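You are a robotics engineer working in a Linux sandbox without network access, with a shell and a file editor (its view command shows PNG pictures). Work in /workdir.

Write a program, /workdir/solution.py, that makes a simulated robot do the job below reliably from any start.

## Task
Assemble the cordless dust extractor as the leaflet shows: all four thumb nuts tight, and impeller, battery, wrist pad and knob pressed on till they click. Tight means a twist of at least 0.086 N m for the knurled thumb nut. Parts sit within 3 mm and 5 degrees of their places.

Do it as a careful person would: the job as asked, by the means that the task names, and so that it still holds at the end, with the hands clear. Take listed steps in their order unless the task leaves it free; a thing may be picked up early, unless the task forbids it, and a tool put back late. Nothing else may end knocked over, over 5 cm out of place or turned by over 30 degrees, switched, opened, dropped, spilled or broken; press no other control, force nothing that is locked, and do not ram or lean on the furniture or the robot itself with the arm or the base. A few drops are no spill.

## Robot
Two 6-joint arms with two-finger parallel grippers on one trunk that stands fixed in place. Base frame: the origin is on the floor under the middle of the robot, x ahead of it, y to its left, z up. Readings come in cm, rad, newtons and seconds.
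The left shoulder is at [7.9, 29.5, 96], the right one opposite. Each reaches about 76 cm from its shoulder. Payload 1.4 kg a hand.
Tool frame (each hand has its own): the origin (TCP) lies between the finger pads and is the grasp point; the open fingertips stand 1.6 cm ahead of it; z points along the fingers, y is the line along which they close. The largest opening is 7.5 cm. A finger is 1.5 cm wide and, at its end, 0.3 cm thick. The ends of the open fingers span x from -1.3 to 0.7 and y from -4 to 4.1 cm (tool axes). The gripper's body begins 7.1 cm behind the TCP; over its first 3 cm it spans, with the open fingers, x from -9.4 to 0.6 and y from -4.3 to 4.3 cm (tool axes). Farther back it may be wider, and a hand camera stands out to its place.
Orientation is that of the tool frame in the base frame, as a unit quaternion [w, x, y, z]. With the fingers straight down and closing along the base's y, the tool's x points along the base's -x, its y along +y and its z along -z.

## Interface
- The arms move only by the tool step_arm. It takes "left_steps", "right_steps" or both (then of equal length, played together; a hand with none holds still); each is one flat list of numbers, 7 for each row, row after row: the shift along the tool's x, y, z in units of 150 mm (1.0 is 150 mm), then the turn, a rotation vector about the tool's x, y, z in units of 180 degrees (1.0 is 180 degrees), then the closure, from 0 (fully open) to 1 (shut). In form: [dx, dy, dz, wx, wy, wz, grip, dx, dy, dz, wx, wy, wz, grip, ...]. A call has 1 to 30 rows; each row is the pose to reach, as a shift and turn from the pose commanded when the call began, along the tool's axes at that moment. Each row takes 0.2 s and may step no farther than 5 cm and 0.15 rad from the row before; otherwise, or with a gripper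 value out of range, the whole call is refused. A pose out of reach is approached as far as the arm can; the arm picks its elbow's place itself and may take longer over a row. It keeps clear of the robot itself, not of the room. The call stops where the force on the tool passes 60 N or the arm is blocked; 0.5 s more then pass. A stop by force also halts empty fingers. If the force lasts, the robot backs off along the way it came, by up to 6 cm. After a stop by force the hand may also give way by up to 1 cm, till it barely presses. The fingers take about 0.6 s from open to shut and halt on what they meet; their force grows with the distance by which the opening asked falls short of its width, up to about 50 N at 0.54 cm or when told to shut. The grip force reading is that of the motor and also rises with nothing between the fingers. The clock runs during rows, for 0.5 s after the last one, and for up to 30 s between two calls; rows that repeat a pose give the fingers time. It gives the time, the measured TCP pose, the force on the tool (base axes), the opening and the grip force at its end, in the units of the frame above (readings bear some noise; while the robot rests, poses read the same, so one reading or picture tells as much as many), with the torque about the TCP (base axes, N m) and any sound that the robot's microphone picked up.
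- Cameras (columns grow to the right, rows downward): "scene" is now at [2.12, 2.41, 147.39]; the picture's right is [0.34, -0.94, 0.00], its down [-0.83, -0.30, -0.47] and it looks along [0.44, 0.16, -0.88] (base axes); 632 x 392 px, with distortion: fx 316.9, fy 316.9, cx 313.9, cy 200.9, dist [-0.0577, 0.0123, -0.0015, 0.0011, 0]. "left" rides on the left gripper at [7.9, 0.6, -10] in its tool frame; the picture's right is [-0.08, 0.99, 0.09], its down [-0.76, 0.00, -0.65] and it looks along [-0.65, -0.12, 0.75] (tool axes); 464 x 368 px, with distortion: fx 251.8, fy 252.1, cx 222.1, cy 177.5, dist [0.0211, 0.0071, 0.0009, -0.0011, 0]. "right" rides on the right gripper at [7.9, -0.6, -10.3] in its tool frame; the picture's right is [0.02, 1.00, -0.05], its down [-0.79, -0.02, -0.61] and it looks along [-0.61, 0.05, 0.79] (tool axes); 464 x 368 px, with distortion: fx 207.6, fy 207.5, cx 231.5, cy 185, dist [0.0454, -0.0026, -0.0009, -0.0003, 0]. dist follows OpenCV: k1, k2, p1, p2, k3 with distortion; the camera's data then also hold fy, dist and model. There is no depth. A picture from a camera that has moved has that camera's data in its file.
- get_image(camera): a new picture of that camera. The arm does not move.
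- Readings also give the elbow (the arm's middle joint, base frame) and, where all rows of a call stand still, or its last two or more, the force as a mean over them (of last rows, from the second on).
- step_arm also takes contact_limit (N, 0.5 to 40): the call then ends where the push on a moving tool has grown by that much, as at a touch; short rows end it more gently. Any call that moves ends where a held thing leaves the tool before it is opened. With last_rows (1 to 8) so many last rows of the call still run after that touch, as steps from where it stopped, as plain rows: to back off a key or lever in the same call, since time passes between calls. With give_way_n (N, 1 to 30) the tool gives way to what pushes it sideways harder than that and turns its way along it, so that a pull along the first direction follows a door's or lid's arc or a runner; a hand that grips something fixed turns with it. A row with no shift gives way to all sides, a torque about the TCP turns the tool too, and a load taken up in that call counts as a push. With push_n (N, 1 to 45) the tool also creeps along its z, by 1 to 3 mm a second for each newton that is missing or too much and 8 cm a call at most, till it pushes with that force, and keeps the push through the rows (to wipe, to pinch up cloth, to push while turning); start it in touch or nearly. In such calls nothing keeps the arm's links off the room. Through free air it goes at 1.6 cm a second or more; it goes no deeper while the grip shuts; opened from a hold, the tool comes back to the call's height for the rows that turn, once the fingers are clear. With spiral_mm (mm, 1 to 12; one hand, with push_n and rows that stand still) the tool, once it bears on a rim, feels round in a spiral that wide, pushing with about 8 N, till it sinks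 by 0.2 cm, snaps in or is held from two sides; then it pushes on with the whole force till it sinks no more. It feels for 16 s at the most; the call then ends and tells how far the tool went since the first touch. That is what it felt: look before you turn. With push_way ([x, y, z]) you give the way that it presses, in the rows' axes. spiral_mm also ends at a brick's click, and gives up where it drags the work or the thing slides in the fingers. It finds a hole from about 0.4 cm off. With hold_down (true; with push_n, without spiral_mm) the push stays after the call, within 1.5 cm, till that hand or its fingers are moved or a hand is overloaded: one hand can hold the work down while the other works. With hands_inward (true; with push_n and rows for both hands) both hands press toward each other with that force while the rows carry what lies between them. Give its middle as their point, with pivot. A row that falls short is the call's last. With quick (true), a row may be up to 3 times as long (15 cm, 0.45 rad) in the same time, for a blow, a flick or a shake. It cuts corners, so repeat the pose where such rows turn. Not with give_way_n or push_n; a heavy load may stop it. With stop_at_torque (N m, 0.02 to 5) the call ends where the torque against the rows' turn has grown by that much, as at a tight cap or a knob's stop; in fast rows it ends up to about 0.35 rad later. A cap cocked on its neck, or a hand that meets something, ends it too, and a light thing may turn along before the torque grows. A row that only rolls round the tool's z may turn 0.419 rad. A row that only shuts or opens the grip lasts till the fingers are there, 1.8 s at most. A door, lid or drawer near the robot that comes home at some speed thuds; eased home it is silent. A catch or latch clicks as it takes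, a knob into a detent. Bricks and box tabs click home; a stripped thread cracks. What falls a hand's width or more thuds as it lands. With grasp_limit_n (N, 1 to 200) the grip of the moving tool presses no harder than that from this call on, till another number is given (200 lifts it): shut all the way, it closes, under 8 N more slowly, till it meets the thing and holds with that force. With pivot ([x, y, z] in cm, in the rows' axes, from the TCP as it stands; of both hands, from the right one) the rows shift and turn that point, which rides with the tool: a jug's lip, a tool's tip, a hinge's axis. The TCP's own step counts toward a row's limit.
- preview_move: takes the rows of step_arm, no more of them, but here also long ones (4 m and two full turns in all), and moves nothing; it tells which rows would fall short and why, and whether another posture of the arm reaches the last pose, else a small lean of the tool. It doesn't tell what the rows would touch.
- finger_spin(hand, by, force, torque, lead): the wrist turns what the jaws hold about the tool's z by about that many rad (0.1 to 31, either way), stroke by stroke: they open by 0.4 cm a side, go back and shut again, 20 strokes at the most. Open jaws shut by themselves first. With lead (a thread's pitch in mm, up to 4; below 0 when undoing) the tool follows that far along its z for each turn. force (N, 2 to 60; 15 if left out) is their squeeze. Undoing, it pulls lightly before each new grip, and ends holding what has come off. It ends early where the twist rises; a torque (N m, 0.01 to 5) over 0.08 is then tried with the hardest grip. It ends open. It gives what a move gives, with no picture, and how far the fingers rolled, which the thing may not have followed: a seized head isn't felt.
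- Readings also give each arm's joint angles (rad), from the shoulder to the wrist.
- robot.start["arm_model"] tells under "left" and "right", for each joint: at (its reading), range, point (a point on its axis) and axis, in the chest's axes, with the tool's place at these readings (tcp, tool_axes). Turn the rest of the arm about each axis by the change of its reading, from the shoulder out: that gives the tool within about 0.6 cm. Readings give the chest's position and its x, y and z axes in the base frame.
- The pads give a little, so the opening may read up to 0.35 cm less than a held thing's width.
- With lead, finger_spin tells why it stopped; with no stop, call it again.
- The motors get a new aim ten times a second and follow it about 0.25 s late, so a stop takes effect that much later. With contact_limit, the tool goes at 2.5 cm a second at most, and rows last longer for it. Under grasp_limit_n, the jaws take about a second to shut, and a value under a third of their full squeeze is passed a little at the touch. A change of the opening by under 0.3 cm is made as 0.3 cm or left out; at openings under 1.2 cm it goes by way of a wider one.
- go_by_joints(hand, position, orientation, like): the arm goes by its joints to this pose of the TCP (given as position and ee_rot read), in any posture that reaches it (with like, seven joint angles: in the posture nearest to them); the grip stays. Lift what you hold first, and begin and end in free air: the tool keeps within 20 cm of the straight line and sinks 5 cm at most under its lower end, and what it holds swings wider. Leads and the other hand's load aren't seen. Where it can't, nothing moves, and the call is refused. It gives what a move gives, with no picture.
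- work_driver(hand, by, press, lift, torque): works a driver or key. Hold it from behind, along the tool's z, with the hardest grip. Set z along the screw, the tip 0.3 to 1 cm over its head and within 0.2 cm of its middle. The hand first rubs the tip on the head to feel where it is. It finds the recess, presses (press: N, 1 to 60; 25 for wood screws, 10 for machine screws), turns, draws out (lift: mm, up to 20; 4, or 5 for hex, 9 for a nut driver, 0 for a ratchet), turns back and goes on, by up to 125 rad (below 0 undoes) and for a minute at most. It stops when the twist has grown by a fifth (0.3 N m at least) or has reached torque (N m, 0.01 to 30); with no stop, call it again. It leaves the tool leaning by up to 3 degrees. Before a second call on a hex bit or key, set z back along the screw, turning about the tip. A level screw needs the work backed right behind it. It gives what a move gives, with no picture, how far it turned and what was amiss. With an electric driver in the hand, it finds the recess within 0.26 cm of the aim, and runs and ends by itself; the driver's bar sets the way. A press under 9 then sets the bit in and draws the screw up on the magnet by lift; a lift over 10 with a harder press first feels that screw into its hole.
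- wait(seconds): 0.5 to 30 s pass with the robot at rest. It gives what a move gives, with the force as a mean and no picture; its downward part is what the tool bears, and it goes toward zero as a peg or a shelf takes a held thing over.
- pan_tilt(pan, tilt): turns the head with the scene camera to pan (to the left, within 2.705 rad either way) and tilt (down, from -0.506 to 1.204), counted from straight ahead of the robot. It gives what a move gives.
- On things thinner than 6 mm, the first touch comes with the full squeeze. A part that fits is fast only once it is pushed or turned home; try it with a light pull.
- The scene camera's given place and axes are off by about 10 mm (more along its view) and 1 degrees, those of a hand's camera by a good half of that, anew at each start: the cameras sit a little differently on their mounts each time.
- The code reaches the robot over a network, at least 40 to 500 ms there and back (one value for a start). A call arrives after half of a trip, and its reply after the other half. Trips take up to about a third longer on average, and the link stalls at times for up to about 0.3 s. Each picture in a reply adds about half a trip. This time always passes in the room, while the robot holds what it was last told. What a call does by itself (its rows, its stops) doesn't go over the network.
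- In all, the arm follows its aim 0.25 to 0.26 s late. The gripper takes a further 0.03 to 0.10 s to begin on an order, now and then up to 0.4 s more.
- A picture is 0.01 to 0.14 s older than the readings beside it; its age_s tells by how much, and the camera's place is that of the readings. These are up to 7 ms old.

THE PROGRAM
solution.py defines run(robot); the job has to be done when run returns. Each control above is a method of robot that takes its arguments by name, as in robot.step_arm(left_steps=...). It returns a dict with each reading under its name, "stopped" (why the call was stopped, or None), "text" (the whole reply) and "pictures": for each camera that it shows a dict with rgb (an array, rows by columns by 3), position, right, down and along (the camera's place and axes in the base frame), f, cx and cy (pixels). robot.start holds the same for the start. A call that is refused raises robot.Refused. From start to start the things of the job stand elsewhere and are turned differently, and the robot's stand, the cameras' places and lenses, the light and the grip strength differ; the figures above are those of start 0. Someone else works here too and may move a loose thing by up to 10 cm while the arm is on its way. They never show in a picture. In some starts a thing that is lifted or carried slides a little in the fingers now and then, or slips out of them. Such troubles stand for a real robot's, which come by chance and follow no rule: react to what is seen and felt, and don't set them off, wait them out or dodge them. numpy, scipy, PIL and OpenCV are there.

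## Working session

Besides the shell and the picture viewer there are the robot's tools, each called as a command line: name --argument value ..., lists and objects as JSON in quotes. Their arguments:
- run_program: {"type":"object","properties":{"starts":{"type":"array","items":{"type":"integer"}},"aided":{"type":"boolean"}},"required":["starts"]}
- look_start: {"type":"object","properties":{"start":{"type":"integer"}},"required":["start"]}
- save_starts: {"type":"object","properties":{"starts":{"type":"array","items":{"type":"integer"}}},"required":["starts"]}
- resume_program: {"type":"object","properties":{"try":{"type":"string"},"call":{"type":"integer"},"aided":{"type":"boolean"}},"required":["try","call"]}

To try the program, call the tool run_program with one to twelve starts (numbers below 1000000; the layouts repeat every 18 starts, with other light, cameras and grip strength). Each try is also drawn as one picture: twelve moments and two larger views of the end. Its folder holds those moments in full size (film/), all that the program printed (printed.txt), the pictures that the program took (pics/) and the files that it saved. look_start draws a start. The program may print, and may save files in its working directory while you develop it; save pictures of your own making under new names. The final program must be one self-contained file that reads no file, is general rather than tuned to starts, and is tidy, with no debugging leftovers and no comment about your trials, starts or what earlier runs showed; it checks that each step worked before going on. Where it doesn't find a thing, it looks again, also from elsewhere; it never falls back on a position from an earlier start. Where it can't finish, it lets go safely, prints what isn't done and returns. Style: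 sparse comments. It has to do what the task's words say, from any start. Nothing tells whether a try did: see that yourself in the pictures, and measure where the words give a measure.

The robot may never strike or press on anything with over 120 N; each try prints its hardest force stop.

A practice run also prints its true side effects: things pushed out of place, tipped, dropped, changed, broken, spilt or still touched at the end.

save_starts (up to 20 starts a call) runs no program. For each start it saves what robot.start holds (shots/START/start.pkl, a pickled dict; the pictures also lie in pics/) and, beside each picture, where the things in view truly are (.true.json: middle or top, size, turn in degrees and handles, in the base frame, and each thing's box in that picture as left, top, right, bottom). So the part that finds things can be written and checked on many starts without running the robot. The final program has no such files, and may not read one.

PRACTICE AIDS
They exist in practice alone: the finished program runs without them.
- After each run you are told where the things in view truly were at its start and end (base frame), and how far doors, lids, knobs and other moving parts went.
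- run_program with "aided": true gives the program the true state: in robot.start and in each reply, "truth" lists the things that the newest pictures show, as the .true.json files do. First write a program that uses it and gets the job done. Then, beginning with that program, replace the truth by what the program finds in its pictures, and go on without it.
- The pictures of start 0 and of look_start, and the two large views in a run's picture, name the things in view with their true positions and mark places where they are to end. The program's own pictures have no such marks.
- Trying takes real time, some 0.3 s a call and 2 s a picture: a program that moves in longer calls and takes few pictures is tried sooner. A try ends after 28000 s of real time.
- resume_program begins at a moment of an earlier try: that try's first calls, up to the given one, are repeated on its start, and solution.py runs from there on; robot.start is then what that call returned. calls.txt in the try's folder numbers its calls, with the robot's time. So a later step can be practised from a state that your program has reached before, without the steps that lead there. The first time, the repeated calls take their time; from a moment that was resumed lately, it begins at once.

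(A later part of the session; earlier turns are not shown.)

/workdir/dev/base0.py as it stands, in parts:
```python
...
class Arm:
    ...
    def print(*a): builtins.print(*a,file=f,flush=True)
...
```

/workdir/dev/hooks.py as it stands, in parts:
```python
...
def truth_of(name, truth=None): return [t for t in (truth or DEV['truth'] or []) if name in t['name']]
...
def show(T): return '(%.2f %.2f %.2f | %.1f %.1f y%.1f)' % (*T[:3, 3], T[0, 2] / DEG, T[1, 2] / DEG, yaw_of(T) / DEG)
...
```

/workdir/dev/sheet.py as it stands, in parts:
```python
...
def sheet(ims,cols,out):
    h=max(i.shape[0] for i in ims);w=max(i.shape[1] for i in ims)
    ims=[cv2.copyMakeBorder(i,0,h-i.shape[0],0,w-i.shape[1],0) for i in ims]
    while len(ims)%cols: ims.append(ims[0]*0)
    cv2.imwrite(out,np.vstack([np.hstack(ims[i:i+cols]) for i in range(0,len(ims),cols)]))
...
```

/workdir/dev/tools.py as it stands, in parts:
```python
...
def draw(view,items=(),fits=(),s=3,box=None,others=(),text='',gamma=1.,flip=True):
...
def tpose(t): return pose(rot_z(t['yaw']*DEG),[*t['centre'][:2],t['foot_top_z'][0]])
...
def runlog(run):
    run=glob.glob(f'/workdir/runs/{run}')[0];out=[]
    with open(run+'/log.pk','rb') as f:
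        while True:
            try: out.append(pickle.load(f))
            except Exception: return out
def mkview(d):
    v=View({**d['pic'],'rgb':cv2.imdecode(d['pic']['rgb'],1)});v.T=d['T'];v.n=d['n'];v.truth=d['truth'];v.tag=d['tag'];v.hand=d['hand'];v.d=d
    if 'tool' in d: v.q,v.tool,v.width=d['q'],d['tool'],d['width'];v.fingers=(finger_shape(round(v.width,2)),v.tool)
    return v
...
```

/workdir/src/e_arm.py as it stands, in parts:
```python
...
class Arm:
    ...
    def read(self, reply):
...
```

run_program --starts '[56,67,63,58,62,66,68,55,70,59]' --aided true

```text
start 56: the program ran to its end; ended at 2066 s after 913 calls; force stops 0; side effects: none; picture: runs/029_start56/film.png
truly, at the start (base frame, cm): extractor chassis middle [52.1, 1.0, 78.3], turned -45.0 degrees; rubber damper middle [33.6, 23.8, 75.8], turned -62.0 degrees; rubber damper middle [34.7, 20.4, 75.8], turned -115.0 degrees; rubber damper middle [37.4, 10.2, 75.8], turned -63.0 degrees; rubber damper middle [31.5, 6.5, 74.9], turned 127.0 degrees; fan frame middle [52.3, 21.2, 76.6], turned 6.0 degrees; extractor hood middle [41.8, 34.1, 79.5], turned 33.0 degrees; pleated filter middle [68.0, -5.0, 76.4], turned 152.0 degrees; top grille middle [79.3, -16.4, 76.4], turned 32.0 degrees; fan impeller middle [45.2, 11.6, 76.9], turned 77.0 degrees; knurled thumb nut middle [66.4, -30.1, 76.0], turned -147.0 degrees; knurled thumb nut middle [71.1, -30.5, 76.0], turned 43.0 degrees; knurled thumb nut middle [53.2, -22.5, 75.1], turned 62.0 degrees; knurled thumb nut middle [60.9, -30.6, 75.1], turned -90.0 degrees; battery pack middle [25.2, 11.8, 75.9], turned 166.0 degrees; wrist pad middle [63.2, -19.1, 77.1], turned -5.0 degrees
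truly, at the end (base frame, cm): extractor chassis middle [50.1, -1.2, 78.3], turned -56.0 degrees; rubber damper middle [51.3, -4.7, 77.7], turned 96.0 degrees; fan frame middle [52.2, 0.2, 79.5], turned 34.0 degrees; extractor hood middle [52.2, 0.3, 80.9], turned -56.0 degrees; pleated filter middle [52.1, 0.3, 83.8], turned 124.0 degrees; top grille middle [52.1, 0.3, 85.6], turned 34.0 degrees; fan impeller middle [52.2, 0.3, 80.3], turned 56.0 degrees; knurled thumb nut middle [57.2, -0.7, 81.8], turned 63.0 degrees; knurled thumb nut middle [51.3, -4.7, 81.8], turned 49.0 degrees; wrist pad middle [43.8, -3.0, 78.5], turned 124.0 degrees; speed knob middle [47.6, -8.5, 77.7], turned 16.0 degrees

start 67: the program ran to its end; ended at 1825 s after 730 calls; force stops 0; side effects: none; picture: runs/029_start67/film.png
truly, at the start (base frame, cm): extractor chassis middle [33.5, 13.0, 77.4], turned -83.0 degrees; rubber damper middle [27.0, 46.7, 75.0], turned -141.0 degrees; rubber damper middle [20.1, 40.7, 75.0], turned -12.0 degrees; rubber damper middle [20.6, 11.8, 75.0], turned -155.0 degrees; rubber damper middle [18.7, 30.6, 75.0], turned -161.0 degrees; fan frame middle [39.8, 31.0, 75.7], turned -144.0 degrees; extractor hood middle [36.9, 43.2, 78.7], turned 105.0 degrees; pleated filter middle [40.9, -1.9, 75.6], turned -129.0 degrees; top grille middle [44.9, -17.9, 75.5], turned -89.0 degrees; fan impeller middle [29.3, 29.1, 76.0], turned 102.0 degrees; knurled thumb nut middle [30.0, -1.3, 75.1], turned -12.0 degrees; knurled thumb nut middle [17.5, 6.7, 74.4], turned 104.0 degrees; knurled thumb nut middle [25.5, -15.2, 75.1], turned -30.0 degrees; knurled thumb nut middle [23.3, -10.0, 75.1], turned 159.0 degrees; battery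 pack middle [35.8, 54.2, 75.1], turned -149.0 degrees; wrist pad middle [32.8, -16.9, 76.2], turned 99.0 degrees
truly, at the end (base frame, cm): extractor chassis middle [33.5, 13.1, 77.4], turned -83.0 degrees; fan frame middle [36.0, 13.5, 78.6], turned -173.0 degrees; extractor hood middle [36.9, 43.2, 78.7], turned 105.0 degrees; pleated filter middle [40.9, -1.9, 75.6], turned -129.0 degrees; top grille middle [44.9, -17.9, 75.5], turned -89.0 degrees; fan impeller middle [36.0, 13.5, 79.4], turned 81.0 degrees; knurled thumb nut middle [32.0, 16.5, 80.9], turned -92.0 degrees; knurled thumb nut middle [17.5, 6.7, 74.4], turned 104.0 degrees; knurled thumb nut middle [39.1, 17.4, 80.9], turned -95.0 degrees; knurled thumb nut middle [40.1, 10.3, 80.9], turned 113.0 degrees; battery pack middle [35.8, 54.2, 75.1], turned -150.0 degrees; wrist pad middle [32.8, -16.9, 76.2], turned 99.0 degrees; speed knob middle [34.0, -25.7, 75.2], turned 83.0 degrees; pink t-shirt middle [64.9, -25.3, 77.9], its own corners (two of the hem, then the upper outer ends) [[55.7, -27.2, 73.9], [65.7, -23.4, 73.7], [58.4, -39.1, 74.8], [57.4, -20.2, 73.7]], the middle of its top edge [76.2, -27.2, 74.0], 12% lying open; extractor lesson board middle [33.0, 12.9, 74.3], turned -83.0 degrees
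failed 9 no thumb nut is to be seen

start 63: the program ran to its end; ended at 517 s after 285 calls; force stops 0; side effects: extractor damper2 on the floor; picture: runs/029_start63/film.png
truly, at the start (base frame, cm): extractor chassis middle [39.8, 0.8, 78.0], turned -94.0 degrees; rubber damper middle [29.7, 40.1, 75.6], turned 137.0 degrees; rubber damper middle [32.4, 29.0, 75.6], turned -86.0 degrees; rubber damper middle [26.5, -5.2, 75.6], turned -4.0 degrees; rubber damper middle [28.1, 18.0, 75.6], turned -101.0 degrees; fan frame middle [47.3, 18.0, 76.3], turned 81.0 degrees; extractor hood middle [48.2, 33.3, 79.3], turned -165.0 degrees; pleated filter middle [43.3, -15.2, 76.2], turned -143.0 degrees; top grille middle [43.7, -31.7, 76.1], turned 92.0 degrees; fan impeller middle [36.3, 13.5, 76.6], turned 148.0 degrees; knurled thumb nut middle [22.2, 5.4, 75.0], turned 89.0 degrees; knurled thumb nut middle [23.7, -34.8, 75.7], turned -64.0 degrees; knurled thumb nut middle [30.6, -19.1, 75.7], turned 55.0 degrees; battery pack middle [22.5, 37.4, 75.1], turned 59.0 degrees; wrist pad middle [30.4, -26.3, 76.8], turned -7.0 degrees; speed knob middle [33.3, -11.4, 75.8], turned -69.0 degrees
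truly, at the end (base frame, cm): extractor chassis middle [39.6, 0.7, 78.0], turned -94.0 degrees; fan frame middle [42.1, 0.5, 79.2], turned 86.0 degrees; extractor hood middle [48.2, 33.3, 79.3], turned -165.0 degrees; pleated filter middle [43.4, -15.2, 76.2], turned -143.0 degrees; top grille middle [43.7, -31.7, 76.1], turned 92.0 degrees; fan impeller middle [42.1, 0.5, 80.0], turned 136.0 degrees; knurled thumb nut middle [22.2, 5.4, 75.0], turned 89.0 degrees; knurled thumb nut middle [45.4, -3.3, 81.5], turned -68.0 degrees; knurled thumb nut middle [38.9, 4.4, 81.5], turned -45.0 degrees; knurled thumb nut middle [17.4, -28.9, 74.8], turned -39.0 degrees; battery pack middle [22.5, 37.4, 75.1], turned 59.0 degrees; wrist pad middle [30.4, -26.3, 76.8], turned -7.0 degrees; speed knob middle [33.3, -11.4, 75.8], turned -69.0 degrees; extractor lesson board middle [38.1, 1.4, 74.9], turned -94.0 degrees
failed 8 right hand out of reach, approached as far as the arm can

start 58: the program ran to its end; ended at 470 s after 195 calls; force stops 0; side effects: none; picture: runs/029_start58/film.png
truly, at the start (base frame, cm): extractor chassis middle [34.2, 5.1, 77.3], turned 89.0 degrees; rubber damper middle [40.6, 39.7, 74.8], turned -140.0 degrees; rubber damper middle [37.0, 41.1, 73.9], turned 75.0 degrees; rubber damper middle [19.3, 18.6, 73.9], turned 134.0 degrees; rubber damper middle [19.5, 14.1, 73.9], turned 136.0 degrees; fan frame middle [41.9, 19.5, 75.5], turned 168.0 degrees; extractor hood middle [43.9, 31.3, 78.5], turned 87.0 degrees; pleated filter middle [44.9, -12.7, 75.4], turned -74.0 degrees; top grille middle [41.7, -30.0, 75.3], turned 89.0 degrees; fan impeller middle [29.2, 23.4, 75.9], turned 67.0 degrees; knurled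 thumb nut middle [22.7, -9.4, 74.9], turned -133.0 degrees; knurled thumb nut middle [20.5, -36.7, 74.9], turned 82.0 degrees; knurled thumb nut middle [28.0, -27.4, 74.9], turned -20.0 degrees; knurled thumb nut middle [20.9, -33.4, 74.9], turned 106.0 degrees; battery pack middle [22.9, 35.9, 75.2], turned -65.0 degrees; wrist pad middle [29.9, -33.9, 76.0], turned 51.0 degrees
truly, at the end (base frame, cm): extractor chassis middle [34.1, 5.1, 77.3], turned 89.0 degrees; rubber damper middle [27.9, 1.7, 76.7], turned -39.0 degrees; rubber damper middle [35.0, 1.6, 76.7], turned -8.0 degrees; rubber damper middle [19.3, 18.9, 73.9], turned 135.0 degrees; rubber damper middle [19.5, 14.1, 73.9], turned 136.0 degrees; fan frame middle [41.9, 19.5, 75.5], turned 168.0 degrees; extractor hood middle [43.9, 31.3, 78.5], turned 87.0 degrees; pleated filter middle [44.9, -12.7, 75.4], turned -74.0 degrees; top grille middle [41.7, -30.0, 75.3], turned 89.0 degrees; fan impeller middle [29.2, 23.4, 75.9], turned 67.0 degrees; knurled thumb nut middle [22.7, -9.4, 74.9], turned -133.0 degrees; knurled thumb nut middle [20.5, -36.7, 74.9], turned 82.0 degrees; knurled thumb nut middle [28.0, -27.4, 74.9], turned -20.0 degrees; knurled thumb nut middle [20.9, -33.4, 74.9], turned 106.0 degrees; battery pack middle [22.9, 35.9, 75.2], turned -65.0 degrees; wrist pad middle [29.9, -33.9, 76.0], turned 51.0 degrees
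failed 2 the damper is not where it was

start 62: the program ran to its end; ended at 845 s after 443 calls; force stops 0; side effects: extractor nut2 on the floor; picture: runs/029_start62/film.png
truly, at the start (base frame, cm): extractor chassis middle [37.8, -15.0, 78.6], turned 94.0 degrees; rubber damper middle [42.1, 20.7, 76.1], turned 150.0 degrees; rubber damper middle [43.7, 14.3, 76.1], turned -5.0 degrees; rubber damper middle [33.0, -2.7, 76.1], turned 123.0 degrees; rubber damper middle [31.7, 6.0, 76.1], turned 138.0 degrees; fan frame middle [53.7, 1.0, 76.9], turned -91.0 degrees; extractor hood middle [56.7, 22.2, 79.7], turned -148.0 degrees; pleated filter middle [47.4, -45.2, 76.7], turned 87.0 degrees; top grille middle [47.4, -30.5, 76.7], turned -74.0 degrees; fan impeller middle [43.2, 1.6, 77.2], turned 112.0 degrees; knurled thumb nut middle [35.1, -27.2, 76.3], turned -92.0 degrees; knurled thumb nut middle [36.7, -51.2, 76.3], turned 44.0 degrees; knurled thumb nut middle [39.2, -41.2, 76.3], turned -34.0 degrees; knurled thumb nut middle [23.4, -46.5, 75.4], turned 29.0 degrees; battery pack middle [28.7, 14.0, 75.7], turned -82.0 degrees; wrist pad middle [24.1, -35.2, 77.0], turned 90.0 degrees
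truly, at the end (base frame, cm): extractor chassis middle [37.8, -15.0, 78.6], turned 94.0 degrees; fan frame middle [35.1, -15.2, 79.7], turned -86.0 degrees; extractor hood middle [56.8, 22.2, 79.7], turned -148.0 degrees; pleated filter middle [47.4, -45.2, 76.7], turned 87.0 degrees; fan impeller middle [35.1, -15.2, 80.6], turned 93.0 degrees; knurled thumb nut middle [32.0, -5.1, 76.5], turned -150.0 degrees; knurled thumb nut middle [23.4, -46.5, 75.4], turned 29.0 degrees; battery pack middle [28.7, 14.0, 75.7], turned -82.0 degrees; extractor lesson board middle [43.0, -15.0, 75.5], turned -97.0 degrees; leaflet middle [70.4, -17.0, 88.0], turned -100.0 degrees
failed 6 the thumb nut is not where it was

start 66: the program ran to its end; ended at 997 s after 523 calls; force stops 0; side effects: none; picture: runs/029_start66/film.png
truly, at the start (base frame, cm): extractor chassis middle [39.4, 5.9, 78.4], turned -91.0 degrees; rubber damper middle [36.7, 36.0, 75.9], turned 30.0 degrees; rubber damper middle [28.6, 40.4, 75.9], turned -106.0 degrees; rubber damper middle [23.2, 11.6, 75.0], turned 8.0 degrees; rubber damper middle [28.9, 23.1, 75.9], turned -62.0 degrees; fan frame middle [47.7, 21.4, 76.7], turned -111.0 degrees; extractor hood middle [45.1, 35.9, 79.6], turned -85.0 degrees; pleated filter middle [44.8, -25.8, 76.5], turned 163.0 degrees; top grille middle [48.7, -9.4, 76.5], turned -66.0 degrees; fan impeller middle [36.4, 19.0, 77.0], turned -163.0 degrees; knurled thumb nut middle [25.5, -9.1, 76.1], turned 14.0 degrees; knurled thumb nut middle [26.8, 1.2, 76.1], turned 16.0 degrees; knurled thumb nut middle [22.7, -18.8, 75.2], turned -87.0 degrees; knurled thumb nut middle [33.9, -24.6, 76.1], turned -14.0 degrees; battery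 pack middle [22.8, 30.9, 75.5], turned 93.0 degrees; wrist pad middle [27.6, -26.5, 77.2], turned 93.0 degrees
truly, at the end (base frame, cm): extractor chassis middle [39.5, 6.0, 78.4], turned -92.0 degrees; rubber damper middle [45.8, 9.4, 77.8], turned -122.0 degrees; fan frame middle [42.1, 5.9, 79.6], turned 178.0 degrees; extractor hood middle [42.0, 5.9, 81.0], turned -92.0 degrees; pleated filter middle [42.1, 6.0, 83.9], turned 88.0 degrees; top grille middle [42.0, 5.9, 85.7], turned -92.0 degrees; fan impeller middle [42.1, 5.9, 80.4], turned -177.0 degrees; knurled thumb nut middle [38.6, 9.6, 81.9], turned -34.0 degrees; knurled thumb nut middle [45.6, 2.2, 81.9], turned -64.0 degrees; knurled thumb nut middle [38.4, 2.5, 81.9], turned 13.0 degrees; knurled thumb nut middle [45.8, 9.4, 81.9], turned -121.0 degrees; wrist pad middle [33.3, 8.2, 78.6], turned 88.0 degrees; speed knob middle [33.2, 1.6, 77.8], turned 85.0 degrees

start 68: the program ran to its end; ended at 961 s after 491 calls; force stops 0; side effects: none; picture: runs/029_start68/film.png
truly, at the start (base frame, cm): extractor chassis middle [47.7, 4.2, 77.5], turned -85.0 degrees; rubber damper middle [30.5, 27.0, 74.1], turned -65.0 degrees; rubber damper middle [35.0, 34.8, 75.0], turned -161.0 degrees; rubber damper middle [32.9, -1.1, 75.0], turned -61.0 degrees; rubber damper middle [38.1, 15.4, 75.0], turned 168.0 degrees; fan frame middle [55.1, 19.5, 75.8], turned 111.0 degrees; extractor hood middle [53.2, 40.1, 78.7], turned -57.0 degrees; pleated filter middle [50.9, -14.3, 75.6], turned 28.0 degrees; top grille middle [51.6, -30.6, 75.6], turned 78.0 degrees; fan impeller middle [44.5, 18.3, 76.1], turned 128.0 degrees; knurled thumb nut middle [32.2, -12.3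, 75.2], turned -51.0 degrees; knurled thumb nut middle [29.9, 13.8, 74.5], turned 91.0 degrees; knurled thumb nut middle [33.1, -28.9, 75.2], turned -67.0 degrees; knurled thumb nut middle [43.8, -19.5, 75.2], turned 139.0 degrees; battery pack middle [40.9, 29.4, 75.5], turned -124.0 degrees; wrist pad middle [40.3, -30.2, 76.3], turned 74.0 degrees
truly, at the end (base frame, cm): extractor chassis middle [44.8, 2.3, 77.5], turned -84.0 degrees; rubber damper middle [51.3, -0.5, 76.9], turned -119.0 degrees; rubber damper middle [44.2, -1.3, 76.9], turned 154.0 degrees; rubber damper middle [43.5, 5.8, 76.9], turned -60.0 degrees; rubber damper middle [50.6, 6.6, 76.9], turned 138.0 degrees; fan frame middle [47.4, 2.7, 78.7], turned 96.0 degrees; extractor hood middle [53.2, 40.1, 78.7], turned -57.0 degrees; pleated filter middle [51.0, -14.3, 75.6], turned 28.0 degrees; top grille middle [51.7, -30.6, 75.6], turned 78.0 degrees; fan impeller middle [47.4, 2.7, 79.5], turned 101.0 degrees; knurled thumb nut middle [43.5, 5.8, 81.0], turned -141.0 degrees; knurled thumb nut middle [39.7, 12.1, 75.4], turned 90.0 degrees; knurled thumb nut middle [50.6, 6.6, 81.0], turned -102.0 degrees; knurled thumb nut middle [51.3, -0.6, 81.0], turned 112.0 degrees; wrist pad middle [40.3, -30.2, 76.3], turned 74.0 degrees; speed knob middle [61.0, -34.7, 74.4], turned -6.0 degrees
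failed 9 the thumb nut is not where it was

start 55: the program ran to its end; ended at 959 s after 579 calls; force stops 0; side effects: none; picture: runs/029_start55/film.png
truly, at the start (base frame, cm): extractor chassis middle [51.1, -6.5, 78.6], turned 79.0 degrees; rubber damper middle [30.8, 18.6, 75.3], turned -30.0 degrees; rubber damper middle [42.1, 24.6, 76.2], turned 52.0 degrees; rubber damper middle [35.7, -5.4, 76.2], turned -3.0 degrees; rubber damper middle [37.1, 3.6, 76.2], turned -19.0 degrees; fan frame middle [56.5, 13.5, 76.9], turned -24.0 degrees; extractor hood middle [56.5, 35.1, 79.6], turned -100.0 degrees; pleated filter middle [52.1, -24.4, 76.8], turned 106.0 degrees; top grille middle [52.4, -40.7, 76.7], turned -21.0 degrees; fan impeller middle [45.3, 10.1, 77.2], turned 136.0 degrees; knurled thumb nut middle [33.6, -14.9, 76.3], turned -66.0 degrees; knurled thumb nut middle [40.3, -41.1, 76.3], turned 131.0 degrees; knurled thumb nut middle [42.4, -29.4, 76.3], turned -127.0 degrees; knurled thumb nut middle [35.6, -40.8, 76.3], turned 45.0 degrees; battery pack middle [45.2, 28.5, 76.6], turned -52.0 degrees; wrist pad middle [29.8, -31.6, 77.1], turned -60.0 degrees
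truly, at the end (base frame, cm): extractor chassis middle [41.5, -3.9, 78.6], turned 87.0 degrees; rubber damper middle [35.1, -7.2, 78.1], turned -43.0 degrees; fan frame middle [38.9, -3.7, 79.8], turned -93.0 degrees; extractor hood middle [38.9, -3.8, 81.3], turned 177.0 degrees; pleated filter middle [38.9, -3.9, 84.2], turned 87.0 degrees; top grille middle [38.9, -3.8, 85.9], turned -3.0 degrees; fan impeller middle [38.9, -3.7, 80.6], turned 123.0 degrees; knurled thumb nut middle [42.7, -0.4, 82.1], turned -162.0 degrees; knurled thumb nut middle [35.5, 0.0, 82.1], turned 83.0 degrees; knurled thumb nut middle [42.3, -7.5, 82.1], turned 150.0 degrees; knurled thumb nut middle [35.2, -7.1, 82.1], turned 3.0 degrees; wrist pad middle [47.6, -6.2, 78.8], turned -93.0 degrees; speed knob middle [47.9, 0.4, 78.0], turned -29.0 degrees

start 70: the program ran to its end; ended at 380 s after 218 calls; force stops 0; side effects: none; picture: runs/029_start70/film.png
truly, at the start (base frame, cm): extractor chassis middle [56.3, -3.1, 78.3], turned 88.0 degrees; rubber damper middle [35.9, 27.1, 75.8], turned 100.0 degrees; rubber damper middle [49.1, 24.9, 75.8], turned -48.0 degrees; rubber damper middle [36.3, 7.0, 75.8], turned 55.0 degrees; rubber damper middle [43.0, -16.0, 75.8], turned 44.0 degrees; fan frame middle [57.3, 15.8, 76.6], turned -117.0 degrees; extractor hood middle [55.9, 37.0, 79.3], turned -149.0 degrees; pleated filter middle [59.0, -19.2, 76.4], turned -88.0 degrees; top grille middle [62.8, -34.5, 76.4], turned 96.0 degrees; fan impeller middle [36.8, 17.2, 76.9], turned -95.0 degrees; knurled thumb nut middle [37.4, -18.4, 76.0], turned -137.0 degrees; knurled thumb nut middle [35.3, -23.6, 75.3], turned 98.0 degrees; knurled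 thumb nut middle [35.9, -38.1, 75.1], turned 156.0 degrees; knurled thumb nut middle [42.0, -34.0, 76.0], turned -21.0 degrees; battery pack middle [37.7, 32.2, 76.3], turned 146.0 degrees; wrist pad middle [47.4, -23.5, 77.1], turned 70.0 degrees
truly, at the end (base frame, cm): extractor chassis middle [44.3, 3.4, 78.3], turned 86.0 degrees; rubber damper middle [30.8, 27.1, 75.8], turned 96.0 degrees; rubber damper middle [37.9, 0.3, 77.7], turned -64.0 degrees; rubber damper middle [45.5, 6.9, 77.7], turned 34.0 degrees; rubber damper middle [45.1, -0.3, 77.7], turned 86.0 degrees; fan frame middle [53.3, 16.6, 76.6], turned -114.0 degrees; extractor hood middle [52.8, 38.7, 79.3], turned -165.0 degrees; pleated filter middle [56.9, -18.2, 76.4], turned -85.0 degrees; top grille middle [61.4, -33.2, 76.4], turned 99.0 degrees; fan impeller middle [32.7, 16.9, 76.9], turned -92.0 degrees; knurled thumb nut middle [35.3, -18.6, 76.0], turned -134.0 degrees; knurled thumb nut middle [34.3, -23.7, 75.3], turned 98.0 degrees; knurled thumb nut middle [35.9, -38.1, 75.1], turned 156.0 degrees; knurled thumb nut middle [40.7, -33.9, 76.0], turned -17.0 degrees; battery pack middle [32.8, 32.0, 76.3], turned 149.0 degrees; wrist pad middle [45.5, -23.1, 77.1], turned 73.0 degrees
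failed 3 the fingers missed the damper

start 59: the program ran to its end; ended at 1373 s after 632 calls; force stops 0; side effects: none; picture: runs/029_start59/film.png
truly, at the start (base frame, cm): extractor chassis middle [42.3, -5.0, 78.2], turned 95.0 degrees; rubber damper middle [36.4, 20.5, 75.7], turned -86.0 degrees; rubber damper middle [37.8, 17.8, 75.7], turned 10.0 degrees; rubber damper middle [29.7, -5.0, 75.7], turned 7.0 degrees; rubber damper middle [29.4, 0.4, 75.7], turned 144.0 degrees; fan frame middle [52.6, 9.3, 76.5], turned 55.0 degrees; extractor hood middle [49.2, 24.9, 79.4], turned -60.0 degrees; pleated filter middle [47.6, -40.7, 76.3], turned -77.0 degrees; top grille middle [44.8, -24.0, 76.3], turned 79.0 degrees; fan impeller middle [40.4, 9.8, 76.8], turned -94.0 degrees; knurled thumb nut middle [29.6, -11.2, 75.9], turned -162.0 degrees; knurled thumb nut middle [32.4, -22.0, 75.9], turned 45.0 degrees; knurled thumb nut middle [23.2, -33.2, 75.0], turned 19.0 degrees; knurled thumb nut middle [24.4, -40.9, 75.0], turned -101.0 degrees; battery pack middle [28.4, 25.4, 76.2], turned -157.0 degrees; wrist pad middle [30.8, -34.1, 77.0], turned -5.0 degrees
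truly, at the end (base frame, cm): extractor chassis middle [38.3, -2.2, 78.2], turned 96.0 degrees; fan frame middle [35.6, -2.5, 79.4], turned 6.0 degrees; extractor hood middle [35.6, -2.5, 80.8], turned -84.0 degrees; pleated filter middle [35.7, -2.6, 83.7], turned -84.0 degrees; top grille middle [35.6, -2.6, 85.5], turned 96.0 degrees; fan impeller middle [35.6, -2.5, 80.2], turned -97.0 degrees; knurled thumb nut middle [39.6, -5.7, 81.7], turned 61.0 degrees; knurled thumb nut middle [31.8, 0.7, 81.6], turned -72.0 degrees; knurled thumb nut middle [32.5, -6.4, 81.6], turned 50.0 degrees; knurled thumb nut middle [38.9, 1.4, 81.7], turned -22.0 degrees; wrist pad middle [44.6, -3.6, 78.4], turned 96.0 degrees; speed knob middle [44.0, 2.9, 77.6], turned 167.0 degrees
```

```bash
cd /workdir; dev/sm 029; cat dev/multi dev/film dev/track | head -60
```

```text
55 (1) |0@79 R25ddd R15.|1@164 R20ddd R15.|2@246 R15dd L20.|3@304 L10.|4@336 L25.|5@385 L20.|6@418 R15.|7@463 R15.|8@506 R10.|9@541 R15.|10@578 L30 lu5.|11@640 R40 > L29.|12@722 R10 [733 knob not where was] seek R10.|13@802 L21.|14@856 R15.|15@894 R15.. END@957 real 1742
56 (2) |0@92 R30d L20....|1@240 L25.|2@290 R25.|3@346 R30 [352damper not where was] seek R30.|4@436 L30 [457 fingers missed fan frame] L30.|5@518 L30.|6@572 R25.|7@619 R30. askew [678 thumb nut not sit in place] askew seek R30. askew [869 thumb nut not sit in place] askew seek R40 > seek R29.|8@1095 L35.|9@1169 su R35 [1192 thumb nut not where was] seek su R30 lu6 > seek su L40 > seek R25.|10@1580 R16 [1592 right hand out of reach, approached as far] R8.|11@1672 R30.|12@1725 R25...|13@1800 L25.|14@1858 R44 > R37.|15@1938 rake rake R35. END@2064 real 2998
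58 (4) |0@84 seek L0 [156damper not where was] seek L15.|1@214 L20.|2@279 L20 [309damper not where was] seek L25 [361damper not where was] seek R20 [424 fingers misseddamper] L25 [470damper not where was] FAILED
59 (5) |0@103 R15.|1@167 R15 [176damper not where was] seek R10.|2@242 L20.|3@299 L15 lu5.|4@378 L25.|5@421 L20 lu5.|6@496 R15.|7@558 R15dd R15.|8@652 R15.|9@710 R10 lu8.|10@843 L10.|11@904 R20 > L30.|12@1022 R10 [1058 right hand out of reach, approached as far] L5 > L24.|13@1193 L15 lu5.|14@1248 R15.|15@1317 R16. END@1370 real 2283
62 (8) |0@81 R10.|1@138 R15.|2@173 L25..|3@246 L20....|4@320 R30.|5@362 R20.|6@410 R10. askew [457 thumb nut not sit in place] askew seek su R5 > seek R10. askew [595 thumb nut not sit in place] askew seek su R35 > seek R10. askew [731 thumb nut not sit in place] askew seek R20 [844 thumb nut not where was] FAILED
63 (9) |0@81 L15.|1@153 L20.|2@191 L15.|3@233 R25.|4@274 L20.|5@321 L15.|6@365 seek R15.|7@440 R15.|8@484 R30 [508 right hand out of reach, approached as far] [511 right hand out of reach, approached as far] [514 right hand out of reach, approached as far] [517 right hand out of reach, approached as far] FAILED
66 (12) |0@92 L10.|1@149 L10.|2@189 R25.|3@238 L35 lu5..|4@321 L15.|5@363 L15.|6@413 L15.|7@456 L20.|8@503 R30.|9@550 R10.|10@616 L8 lu5 > R21.|11@720 R25.|12@768 L10.|13@817 L15.|14@889 R25.|15@948 R25. END@994 real 1720
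67 (13) |0@92 L10.|1@171 L10.|2@215 L15.|3@275 L25 > L14.|4@373 L10.|5@418 L10.|6@458 seek L10.|7@587 seek L15.|8@716 seek L15.|9@841 seek [1081 no thumb nut to be seen] seek [1327 no thumb nut to be seen] seek [1575 no thumb nut to be seen] seek [1824 no thumb nut to be seen] FAILED
68 (14) |0@91 L25dd L15.|1@178 L20.|2@222 L20.|3@265 L25 [272 left hand out of reach, approached as far ] L25 [334damper not where was] seek L30 [376damper needs another hold] L5 > R25.|4@488 L25.|5@545 L20.|6@602 L20.|7@655 R25.|8@716 R30.|9@755 su L5 > seek su L40 [828 thumb nut not where was] seek su L40 [875 thumb nut not where was] seek su L40 [915 thumb nut not where was] seek su L40 [960 thumb nut not where was] FAILED
70 (16) |0@77 L25dddd R20.|1@161 L15..|2@215 L20.|3@255 L15dd L10 [282damper not where was] seek L20 [306damper needs another hold] L0 [343damper not where was] seek L20 [379 fingers misseddamper] FAILED
#!/usr/bin/env python3
# multi RUN start:n,n start:n [size=] [r=] [cols=]
import sys; A=sys.argv[1:]; exec(open('/workdir/dev/tools.py').read())
o=dict(size=330,r=0,cols=4); ims=[]
for a in A[1:]:
    if '=' in a: o[a.split('=')[0]]=int(a.split('=')[1])
for a in A[1:]:
    if ':' not in a: continue
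    s,ns=a.split(':'); L=runlog(f'{A[0]}_*start{s}')
    for n in map(int,ns.split(',')):
        v=[mkview(d) for d in L if d['kind']=='view' and d['n']==n][0]; F=[type('F',(),d) for d in L if d['kind']=='fit' and d['n']==n]; r=o['r']
        if r: ims.append(draw(v,fits=F,s=o['size']/2/r,box=around(v,apply(v.tool,(0,0,2)),r),text=f'{s}:{n} {v.tag}',gamma=.75))
        else: ims.append(draw(v,fits=F,s=o['size']/v.size[0],text=f'{s}:{n} {v.tag}',gamma=.75,flip=hasattr(v,'tool')))
sheet(ims,o['cols'],'/workdir/v/a.png')
#!/usr/bin/env python3
import sys
exec(open('/workdir/dev/tools.py').read())
eval(f"film('{sys.argv[1]}',{','.join(sys.argv[2:])})")
#!/usr/bin/env python3
# track RUN NAME FROM TO : changes of true poses
import sys; A=sys.argv[1:]; exec(open('/workdir/dev/tools.py').read())
known=[]
for d in runlog(A[0]):
    if d['kind']=='view' and d['clock']<=float(A[3]):
        for t in truth_of(A[1],d['truth'] or [{'name':''}]):
            key=np.r_[t['centre'],t['tilt']/20]
            if not any(norm(key-k)<float(A[4] if len(A)>4 else .25) for k in known):
                known.append(key)
                if d['clock']>=float(A[2]) and t['centre'][2]<float(A[5] if len(A)>5 else 77.5): print('%.0f'%d['clock'],d['n'],d['tag'],t['centre'],'y',t['yaw'],'t',t['tilt'])
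```

```bash
cd /workdir && dev/lg 029_start63 484 520 . ; dev/track 029_start63 damper 0 520 .25 90; echo; dev/lg 029_start62 410 470 . | grep -v trim; dev/track 029_start62 nut 400 900 .4 90
```

```text
 484.2 base 84 0.99 178 [-0.7 0.4 0.5 | 0.1 -0.1 0.0]
 484.2 CONFIRM 84 nut (0.9, 101, 0.08, 0.0) TRUE(0.1 -1.1 0 y26 t0)
 484.2 CHECKPOINT s08 call 275
 484.2 STEP 8 nut real 783
 484.2 plan 16.1 1.66
 484.2 PICK nut right (18.01 -27.65 73.24 | 0 0 y-0.5) pitch 30.02 0.0
 484.2 travel right (19.00 -27.94 77.63 | -24.7 14.6 y-30.5) short 0 ends 0.76 0.27
 508.3 !! right None {'right hand out of reach, approached as far as the arm can': "row 29 (row 29: the arm would meet the robot's body; short by 0.6 
 508.3 TROUBLE right hand out of reach, approached as far as the arm can
 511.4 !! right None {'right hand out of reach, approached as far as the arm can': "row 1 (row 1: the arm would meet the robot's body; short by 2.0 cm
 511.4 TROUBLE right hand out of reach, approached as far as the arm can
 514.4 !! right None {'right hand out of reach, approached as far as the arm can': "row 1 (row 1: the arm would meet the robot's body; short by 2.3 cm
 514.4 TROUBLE right hand out of reach, approached as far as the arm can
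 517.4 !! right None {'right hand out of reach, approached as far as the arm can': "row 1 (row 1: the arm would meet the robot's body; short by 2.1 cm
 517.4 TROUBLE right hand out of reach, approached as far as the arm can
 517.4 FAILED 8 right hand out of reach, approached as far as the arm can 
7 0  [29.7, 40.1, 75.6] y 137.0 t 0
7 0  [32.4, 29.0, 75.6] y -86.0 t 0
7 0  [26.5, -5.2, 75.6] y -4.0 t 0
7 0  [28.1, 18.0, 75.6] y -101.0 t 0
128 23 put damper [39.0, 4.5, 82.9] y 23.0 t 0
138 24 put damper [39.3, 4.2, 82.4] y 23.0 t 1
148 26 put damper [39.0, 4.5, 80.1] y 22.0 t 0
153 27 put damper [39.0, 4.4, 77.5] y 23.0 t 0
172 30 put damper [46.2, 3.8, 83.2] y -120.0 t 0
174 31 put damper [46.5, 3.6, 82.6] y -120.0 t 2
186 34 put damper [46.1, 3.9, 80.4] y -120.0 t 0
191 35 put damper [46.1, 3.9, 77.5] y -120.0 t 0
214 38 put damper [38.4, -2.8, 83.3] y 63.0 t 1
225 39 put damper [38.7, -2.9, 82.4] y 63.0 t 1
228 40 put damper [38.4, -2.7, 80.0] y 63.0 t 0
234 41 put damper [38.5, -2.6, 77.5] y 62.0 t 0
234 41 put damper [-396.8, 21.6, 28.5] y 4.0 t 161
249 42 pick damper [-599.3, -115.6, 0.8] y 95.0 t 90
260 44 put damper [45.5, -3.3, 82.8] y -135.0 t 1
264 45 put damper [45.6, -3.0, 82.3] y -134.0 t 1
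270 47 put damper [45.5, -3.2, 80.1] y -134.0 t 0
275 48 put damper [45.5, -3.3, 77.5] y -134.0 t 0
478 83 put thumb nut [38.3, -2.8, 77.5] y 63.0 t 0

 410.9 base 72 0.98 316 [2.1 1.6 -0.4 | -0.1 -0.1 -0.1]
 410.9 CONFIRM 72 impeller (0.89, 108, 0.02, 0.3) TRUE(-0.2 0.1 0 y-1 t0)
 410.9 CHECKPOINT s06 call 243
 410.9 STEP 6 nut real 675
 410.9 plan 3.07 1.55
 410.9 PICK nut right (37.21 -50.95 75.89 | 0 0 y-0.0) pitch 9.95 0.0
 410.9 travel right (37.04 -50.85 80.37 | 8.6 -5.0 y-30.1) short 0 ends 2.23 1.68
 419.8 loose 73 nut (1.0, 109, '[-0.1 0.6 -0.1 | 0 0 0.0]')
 419.8 line_up [12.1 -6.4 0 | -2.6 -3.9 -0.1] height 2.93 elbow 1.8
 421.9 loose 74 nut (0.98, 110, '[0.1 -0.2 0.6 | 0 0 0.0]')
 421.9 line_up [1.1 0.4 0 | 0.3 0.2 -0.0] height 0.72 elbow 1.84
 423.9 dipped [-1.6 0 -1.5 | -0.1 0 0.0]
 426.0 gripped 1.67 17.4 [0.1 -0.1 0.1 | 0 0 -0.0]
 427.5 travel right (39.32 -18.34 85.33 | 9.6 3.2 y17.2) short 0 ends 2.83 2.05
 431.9 held 75 nut 0.95 77 [0.4 0.1 -0.1 | 0 0.0 -0.0]
 431.9 base 75 0.77 394 [-1.9 -0.9 0.7 | -0.1 0 0.1]
 431.9 line_up [4.7 0.4 0 | 1.1 -2.8 0.1] height 1.65 elbow 1.84
 437.1 held 76 nut 0.99 80 [0.0 0 0 | 0 0.0 -0.0]
 437.1 base 76 0.79 394 [0.5 -0.7 0.7 | 0 0.1 0.0]
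 437.1 line_up [0.7 -0.7 0 | 0.1 -0.1 0.3] height 1.01 elbow 1.88
 439.0 held 77 nut 0.99 80 [0.0 0 0 | 0 0.0 -0.0]
 439.0 base 77 0.78 390 [-0.1 0.3 0.8 | 0 0.1 0.1]
 439.0 line_up [0.4 0.2 0 | -0.1 -0.1 0.5] height 1.0 elbow 1.88
 442.7 PECK 0 height -0.01 [-0.3 0.9 -0.1 | 0.3 0 -0.6] TRUE(-0.8 3.3 2.0 y-3 t0)
 447.2 started 1.92 0.07
 450.0 base 79 0.99 344 [1.2 1.8 -0.4 | 0 0.1 -0.1]
 450.0 CONFIRM 79 nut (0.23, 25, 0.84, 0.0) TRUE(13.4 -36.8 -46.0 y6 t90)
 450.0 travel right (34.55 -18.54 91.18 | 9.0 -4.3 y-25.6) short 0 ends 2.13 7.12
 453.5 travel right (40.17 -23.36 91.18 | 4.3 9.0 y64.4) short 0 ends 7.29 7.51
 457.5 base 80 0.98 342 [0.3 -0.1 -0.2 | 0 -0.1 -0.3]
 457.5 CONFIRM 80 nut (0.36, 40, 0.98, 0.0) TRUE(13.4 -36.8 -46.0 y6 t90)
 457.5 base 81 0.99 445 [0.0 -1.0 -0.2 | 0 0.1 -0.0]
 457.5 CONFIRM 81 nut (0.32, 33, 0.85, 0.0) TRUE(13.4 -36.8 -46.0 y6 t90)
 457.5 askew None
 457.5 TROUBLE the nut does not sit in its place
 460.4 travel right (25.91 -47.94 97.65 | 4.7 -3.2 y-34.4) short 0 ends 8.61 12.35
 464.8 stock chassis 0.9 838 [-0.4 0 0.1 | 0 -0.6 0.4]
 464.8 stock wrist pad 0.95 244 [-0.2 -0.1 0.1 | -0.1 -0.1 -0.2]
 464.8 stock hood 0.88 380 [0.0 0 0.1 | 0.2 0.2 0.0]
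 464.8 stock filter 0.8 297 [0.3 -0.2 -0.1 | 0 0.3 -0.1]
 464.8 stock grille 0.95 359 [0 -0.2 0.1 | 0 -0.1 0.0]
 464.8 stock battery 1.0 190 [0 -0.2 0.1 | 0 -0.1 0.1]
 467.4 travel right (34.55 -18.64 91.22 | 9.0 -4.3 y-25.8) short 0 ends 12.2 7.14
432 75 put thumb nut [39.0, -18.4, 84.0] y 91.0 t 0
437 76 put thumb nut [39.1, -18.4, 83.4] y 91.0 t 2
443 78 put thumb nut [38.7, -18.6, 82.2] y 91.0 t 0
450 79 put thumb nut [42.6, -16.9, 77.9] y 100.0 t 90
531 89 seek thumb nut [32.0, -5.1, 76.5] y -150.0 t 90
588 98 put thumb nut [38.1, -21.3, 77.9] y 41.0 t 90
668 108 seek thumb nut [39.5, 7.4, 76.3] y -169.0 t 0
696 112 put thumb nut [20.1, 24.3, 1.6] y 9.0 t 90
724 116 put thumb nut [39.0, -17.7, 81.8] y -178.0 t 44
```

```bash
cd /workdir && dev/multi 029 62:77,79 63:39,40 size=640 cols=2; dev/lg 029_start63 205 236 . | grep -v trim
```

```text
 206.5 gripped 1.19 14.9 [0.9 1.5 0.1 | 0.4 -0.2 -0.1]
 208.0 travel left (39.13 -1.28 83.20 | 10.3 -11.4 y-47.7) short 0 ends 2.41 1.51
 213.9 held 38 damper 0.85 57 [2.1 0.2 -0.6 | 0 0 0.0]
 213.9 base 38 1.0 253 [-1.4 0.8 0 | 0 0.1 0.1]
 213.9 line_up [4.6 -2.5 0 | -1.1 -1.2 -0.2] height 1.78 elbow 1.32
 225.1 held 39 damper 0.9 60 [0 0 0 | 0 0 0.0]
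 225.1 base 39 1.0 246 [1.3 0.1 0 | -0.1 0 -0.0]
 225.1 line_up [-0.1 0.6 0 | 0.1 0.2 0.1] height 0.87 elbow 1.34
 228.3 PECK 0 height 2.55 [-0.1 -0.4 25.5 | -0.2 0.2 0.1] TRUE(0.1 -0.8 25.0 y157 t0)
 233.6 base 41 1.0 289 [-0.3 -1.0 0.2 | -0.2 0.1 -0.2]
 233.6 CONFIRM 41 damper (0.75, 47, 0.05, 0.0) TRUE(-1.0 0.2 0 y156 t0)
 233.6 CHECKPOINT s03 call 128
 233.6 STEP 3 damper real 391
 233.6 plan 3.71 1.89
 233.6 PICK damper right (28.61 19.36 74.14 | 0 -0.1 y0.1) pitch 25.06 0.0
 233.6 travel left (25.91 47.94 97.65 | 4.7 3.2 y34.4) short 0 ends 0.93 12.98
```

View /workdir/v/a.png

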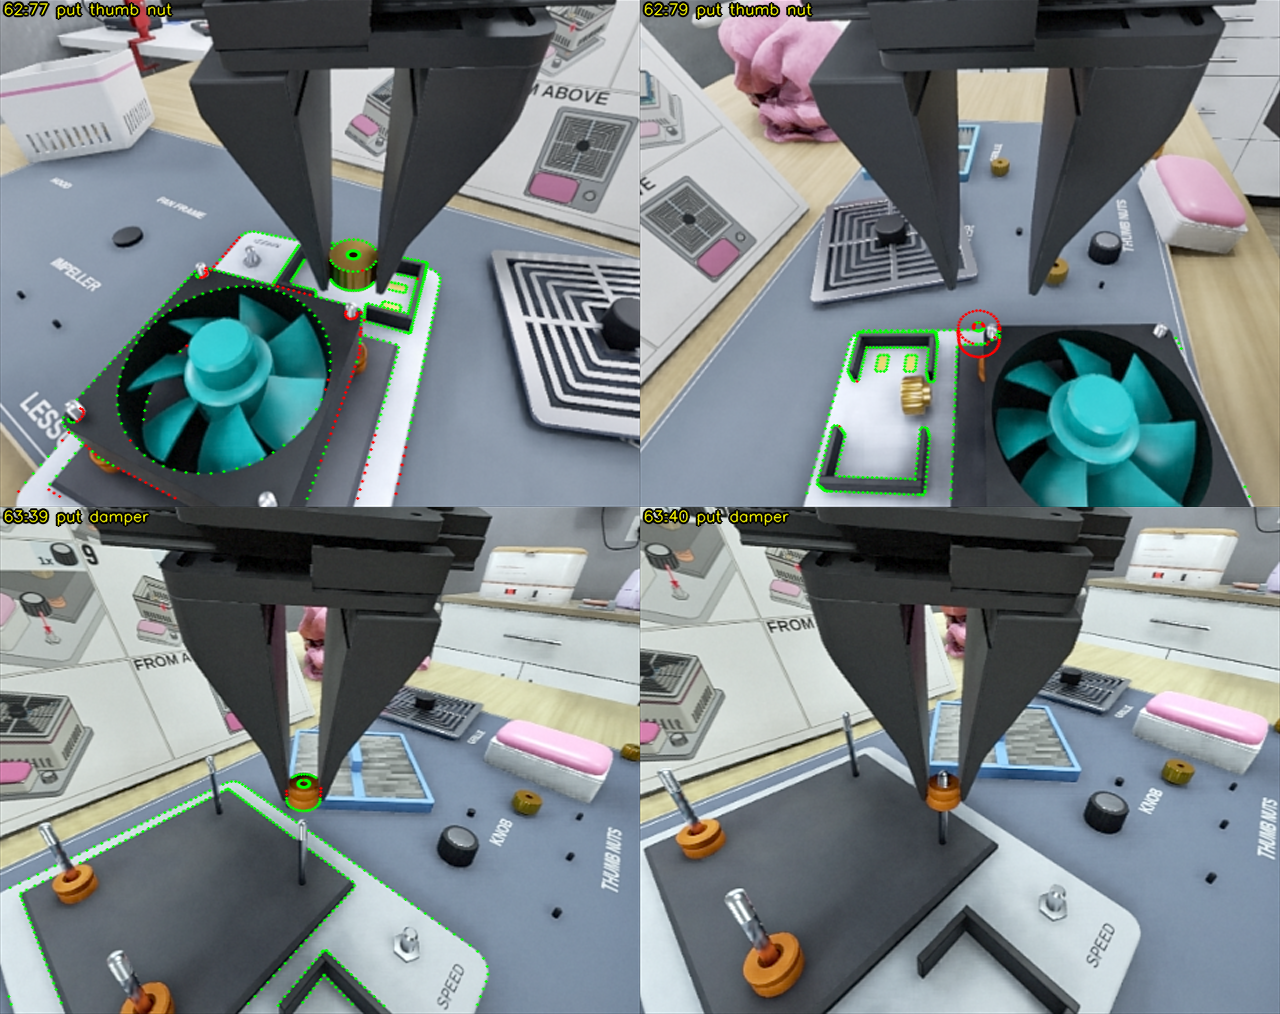

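```bash
cd /workdir && sed -n 40,80p dev/tools.py | cut -c1-220; python3 - <<'E'
exec(open('/workdir/dev/tools.py').read())
L=runlog('029_start62'); V={d['n']:d for d in L if d['kind']=='view'}
v=mkview(V[77]); F=[type('F',(),d) for d in L if d['kind']=='fit' and d['n']==77]
a=draw(v,fits=F,s=2.6,box=(130,0,460,220),gamma=.7)
C=tpose(truth_of('chassis',v.truth)[0]); print(truth_of('frame',v.truth),truth_of('chassis',v.truth))
for n in (72,75,77,79,80,81):
    f=[d for d in L if d['kind']=='fit' and d['n']==n and d['name']=='chassis'][0]; print(n,show(f['T']),V[n]['q'])
L=runlog('029_start63'); V={d['n']:d for d in L if d['kind']=='view'}
b=draw(mkview(V[41]),s=1.3,gamma=.75)
for d in L:
    if d['kind']=='reply' and 225<d['clock']<235: print(round(d['clock'],1),show(d['tool']),d['r']['left_wrist_force'],d['r']['left_grip_width'],d['r'].get('heard'))
sheet([a,b],2,'v/a.png')
E
```

```text
def true_of(s,name): return [t for t in true_things(s) if name in t['name']]
from scipy.spatial import cKDTree
def tune(make,P,free,obs,prior,iters=4,reaches=(3,2),bias=True,verbose=True):
    """obs: list of [view,T,others]; make(P)->shape"""
    P=dict(P)
    for it in range(iters):
        S=make(P);Sk=[make({**P,k:P[k]+.02}) for k in free];n=len(free)+1
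        H=np.zeros((n,n));g=np.zeros(n);ss=[]
        for o in obs:
            v,T,oth=o[:3];f=Fit(v,S,T,prior,oth,reaches,mean=o[3] if len(o)>3 else None)
            if f.count<10: continue
            o[1]=T=f.T;at=v.project(apply(T,f.points));nn=f.normal;W=apply(T,f.points)
            sl=(((v.project(W+1e-3*np.eye(3)[:,None])-at)*nn).sum(2)/1e-3).T;J=np.c_[sl,np.cross(W-T[:3,3],sl)]
            w=f.trust/(1+(f.miss/(.35*reaches[-1]))**2)**2;D=[]
            for s in Sk:
                p2,n2,_=outline(v,s,T,oth);a2=v.project(apply(T,p2))
                d,i=cKDTree(np.c_[a2,n2*12]).query(np.c_[at,nn*12]);D.append(((a2[i]-at)*nn).sum(1));w=w*(d<3.5)*(abs(D[-1])<.8)*((nn*n2[i]).sum(1)>.999)
            D=np.array([x/.02 for x in D]+[np.ones(len(at))]).T
            A=J.T@(J*w[:,None])+prior*.3;B=J.T@(D*w[:,None]);C=D.T@(D*w[:,None])
            H+=C-B.T@np.linalg.solve(A,B);g+=D.T@(w*f.miss)-B.T@np.linalg.solve(A,J.T@(w*f.miss));ss.append((np.median(abs(f.miss)),f.share))
        H+=np.eye(n)*20;H[-1,-1]+=0 if bias else 1e9
        d=np.linalg.solve(H+np.diag(np.diag(H))*1e-4,g);d[:-1]=np.clip(d[:-1],-.2,.2)
        for k,x in zip(free,d): P[k]+=x
        if verbose: print(it,np.mean(ss,0),'bias',d[-1].round(3),{k:round(float(P[k]),3) for k in free} if it==iters-1 else np.abs(d[:-1]).max().round(3))
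    return P
def calset(run):
    L=load(f'/workdir/runs/{run}/log.pkl');out=[]
    for i in range(len(L)):
        if L[i][0] in('cal','finger'):
            h,qc,r=L[i-1][1];side=1 if h=='left' else -1
            out.append(dict(tag=L[i][0],h=h,side=side,qc=qc,q=read_joints(h,side,r),w=r[h+'_grip_width'],pic=L[i][1]['pictures'][h]))
    return out
def oldcal(s,h):
    a=load('/workdir/dev/cals.pkl')[s,h];c=Calibration(a[0],a[1]);c.x=a[2];c.cov=a[3];return c
exec(open('/workdir/dev/hooks.py').read())
def runlog(run):
    run=glob.glob(f'/workdir/runs/{run}')[0];out=[]
    with open(run+'/log.pk','rb') as f:
        while True:
            try: out.append(pickle.load(f))
            except Exception: return out
[{'name': 'fan frame', 'centre': [35.2, -15.2, 79.8], 'size': [8.1, 8.1, 2.5], 'yaw': -86.0, 'tilt': 0, 'foot_top_z': [78.5, 81.0]}] [{'name': 'extractor chassis', 'centre': [37.8, -15.0, 78.6], 'size': [13.4, 18.4, 6.0], 'yaw': 94.0, 'tilt': 0, 'foot_top_z': [75.6, 81.6]}]
72 (38.55 -14.69 75.85 | -0.1 0.1 y94.3) [0.49 0.18 2.12 0.53 1.65 0.1 ]
75 (38.36 -14.79 75.96 | 0.0 0.1 y94.4) [ 0.35  0.42  1.84  0.74  1.59 -0.03]
77 (38.40 -14.83 75.97 | 0.1 -0.0 y94.5) [ 0.34  0.41  1.88  0.68  1.59 -0.03]
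79 (38.52 -14.65 75.84 | 0.1 0.0 y94.4) [0.31 0.39 1.81 1.01 1.75 1.86]
80 (38.55 -14.66 75.86 | -0.1 0.0 y94.1) [0.35 0.17 1.91 0.96 1.71 0.76]
81 (38.55 -14.76 75.87 | 0.1 -0.0 y94.1) [ 0.23  0.32  1.72  1.02  1.46 -0.92]
225.1 (39.44 -1.58 82.65 | 11.2 -12.3 y-46.9) [-0.2, 1.3, -0.3] 1.19 None
226.9 (39.24 -1.37 81.50 | 10.2 -11.3 y-47.6) [-0.5, 2.3, 1.1] 1.19 None
228.3 (39.23 -1.35 80.29 | 10.0 -11.2 y-47.9) [-0.4, 0.0, 1.4] 1.22 None
230.8 (39.24 -1.31 77.70 | 10.0 -11.2 y-47.8) [-0.1, 0.2, 4.8] 1.25 None
232.0 (39.34 -1.27 77.70 | 10.3 -11.0 y-45.3) [1.8, -1.2, 1.3] 2.23 None
233.6 (39.27 -1.01 82.45 | 10.0 -10.7 y-45.0) [-1.9, 1.3, -2.8] 2.23 None
```

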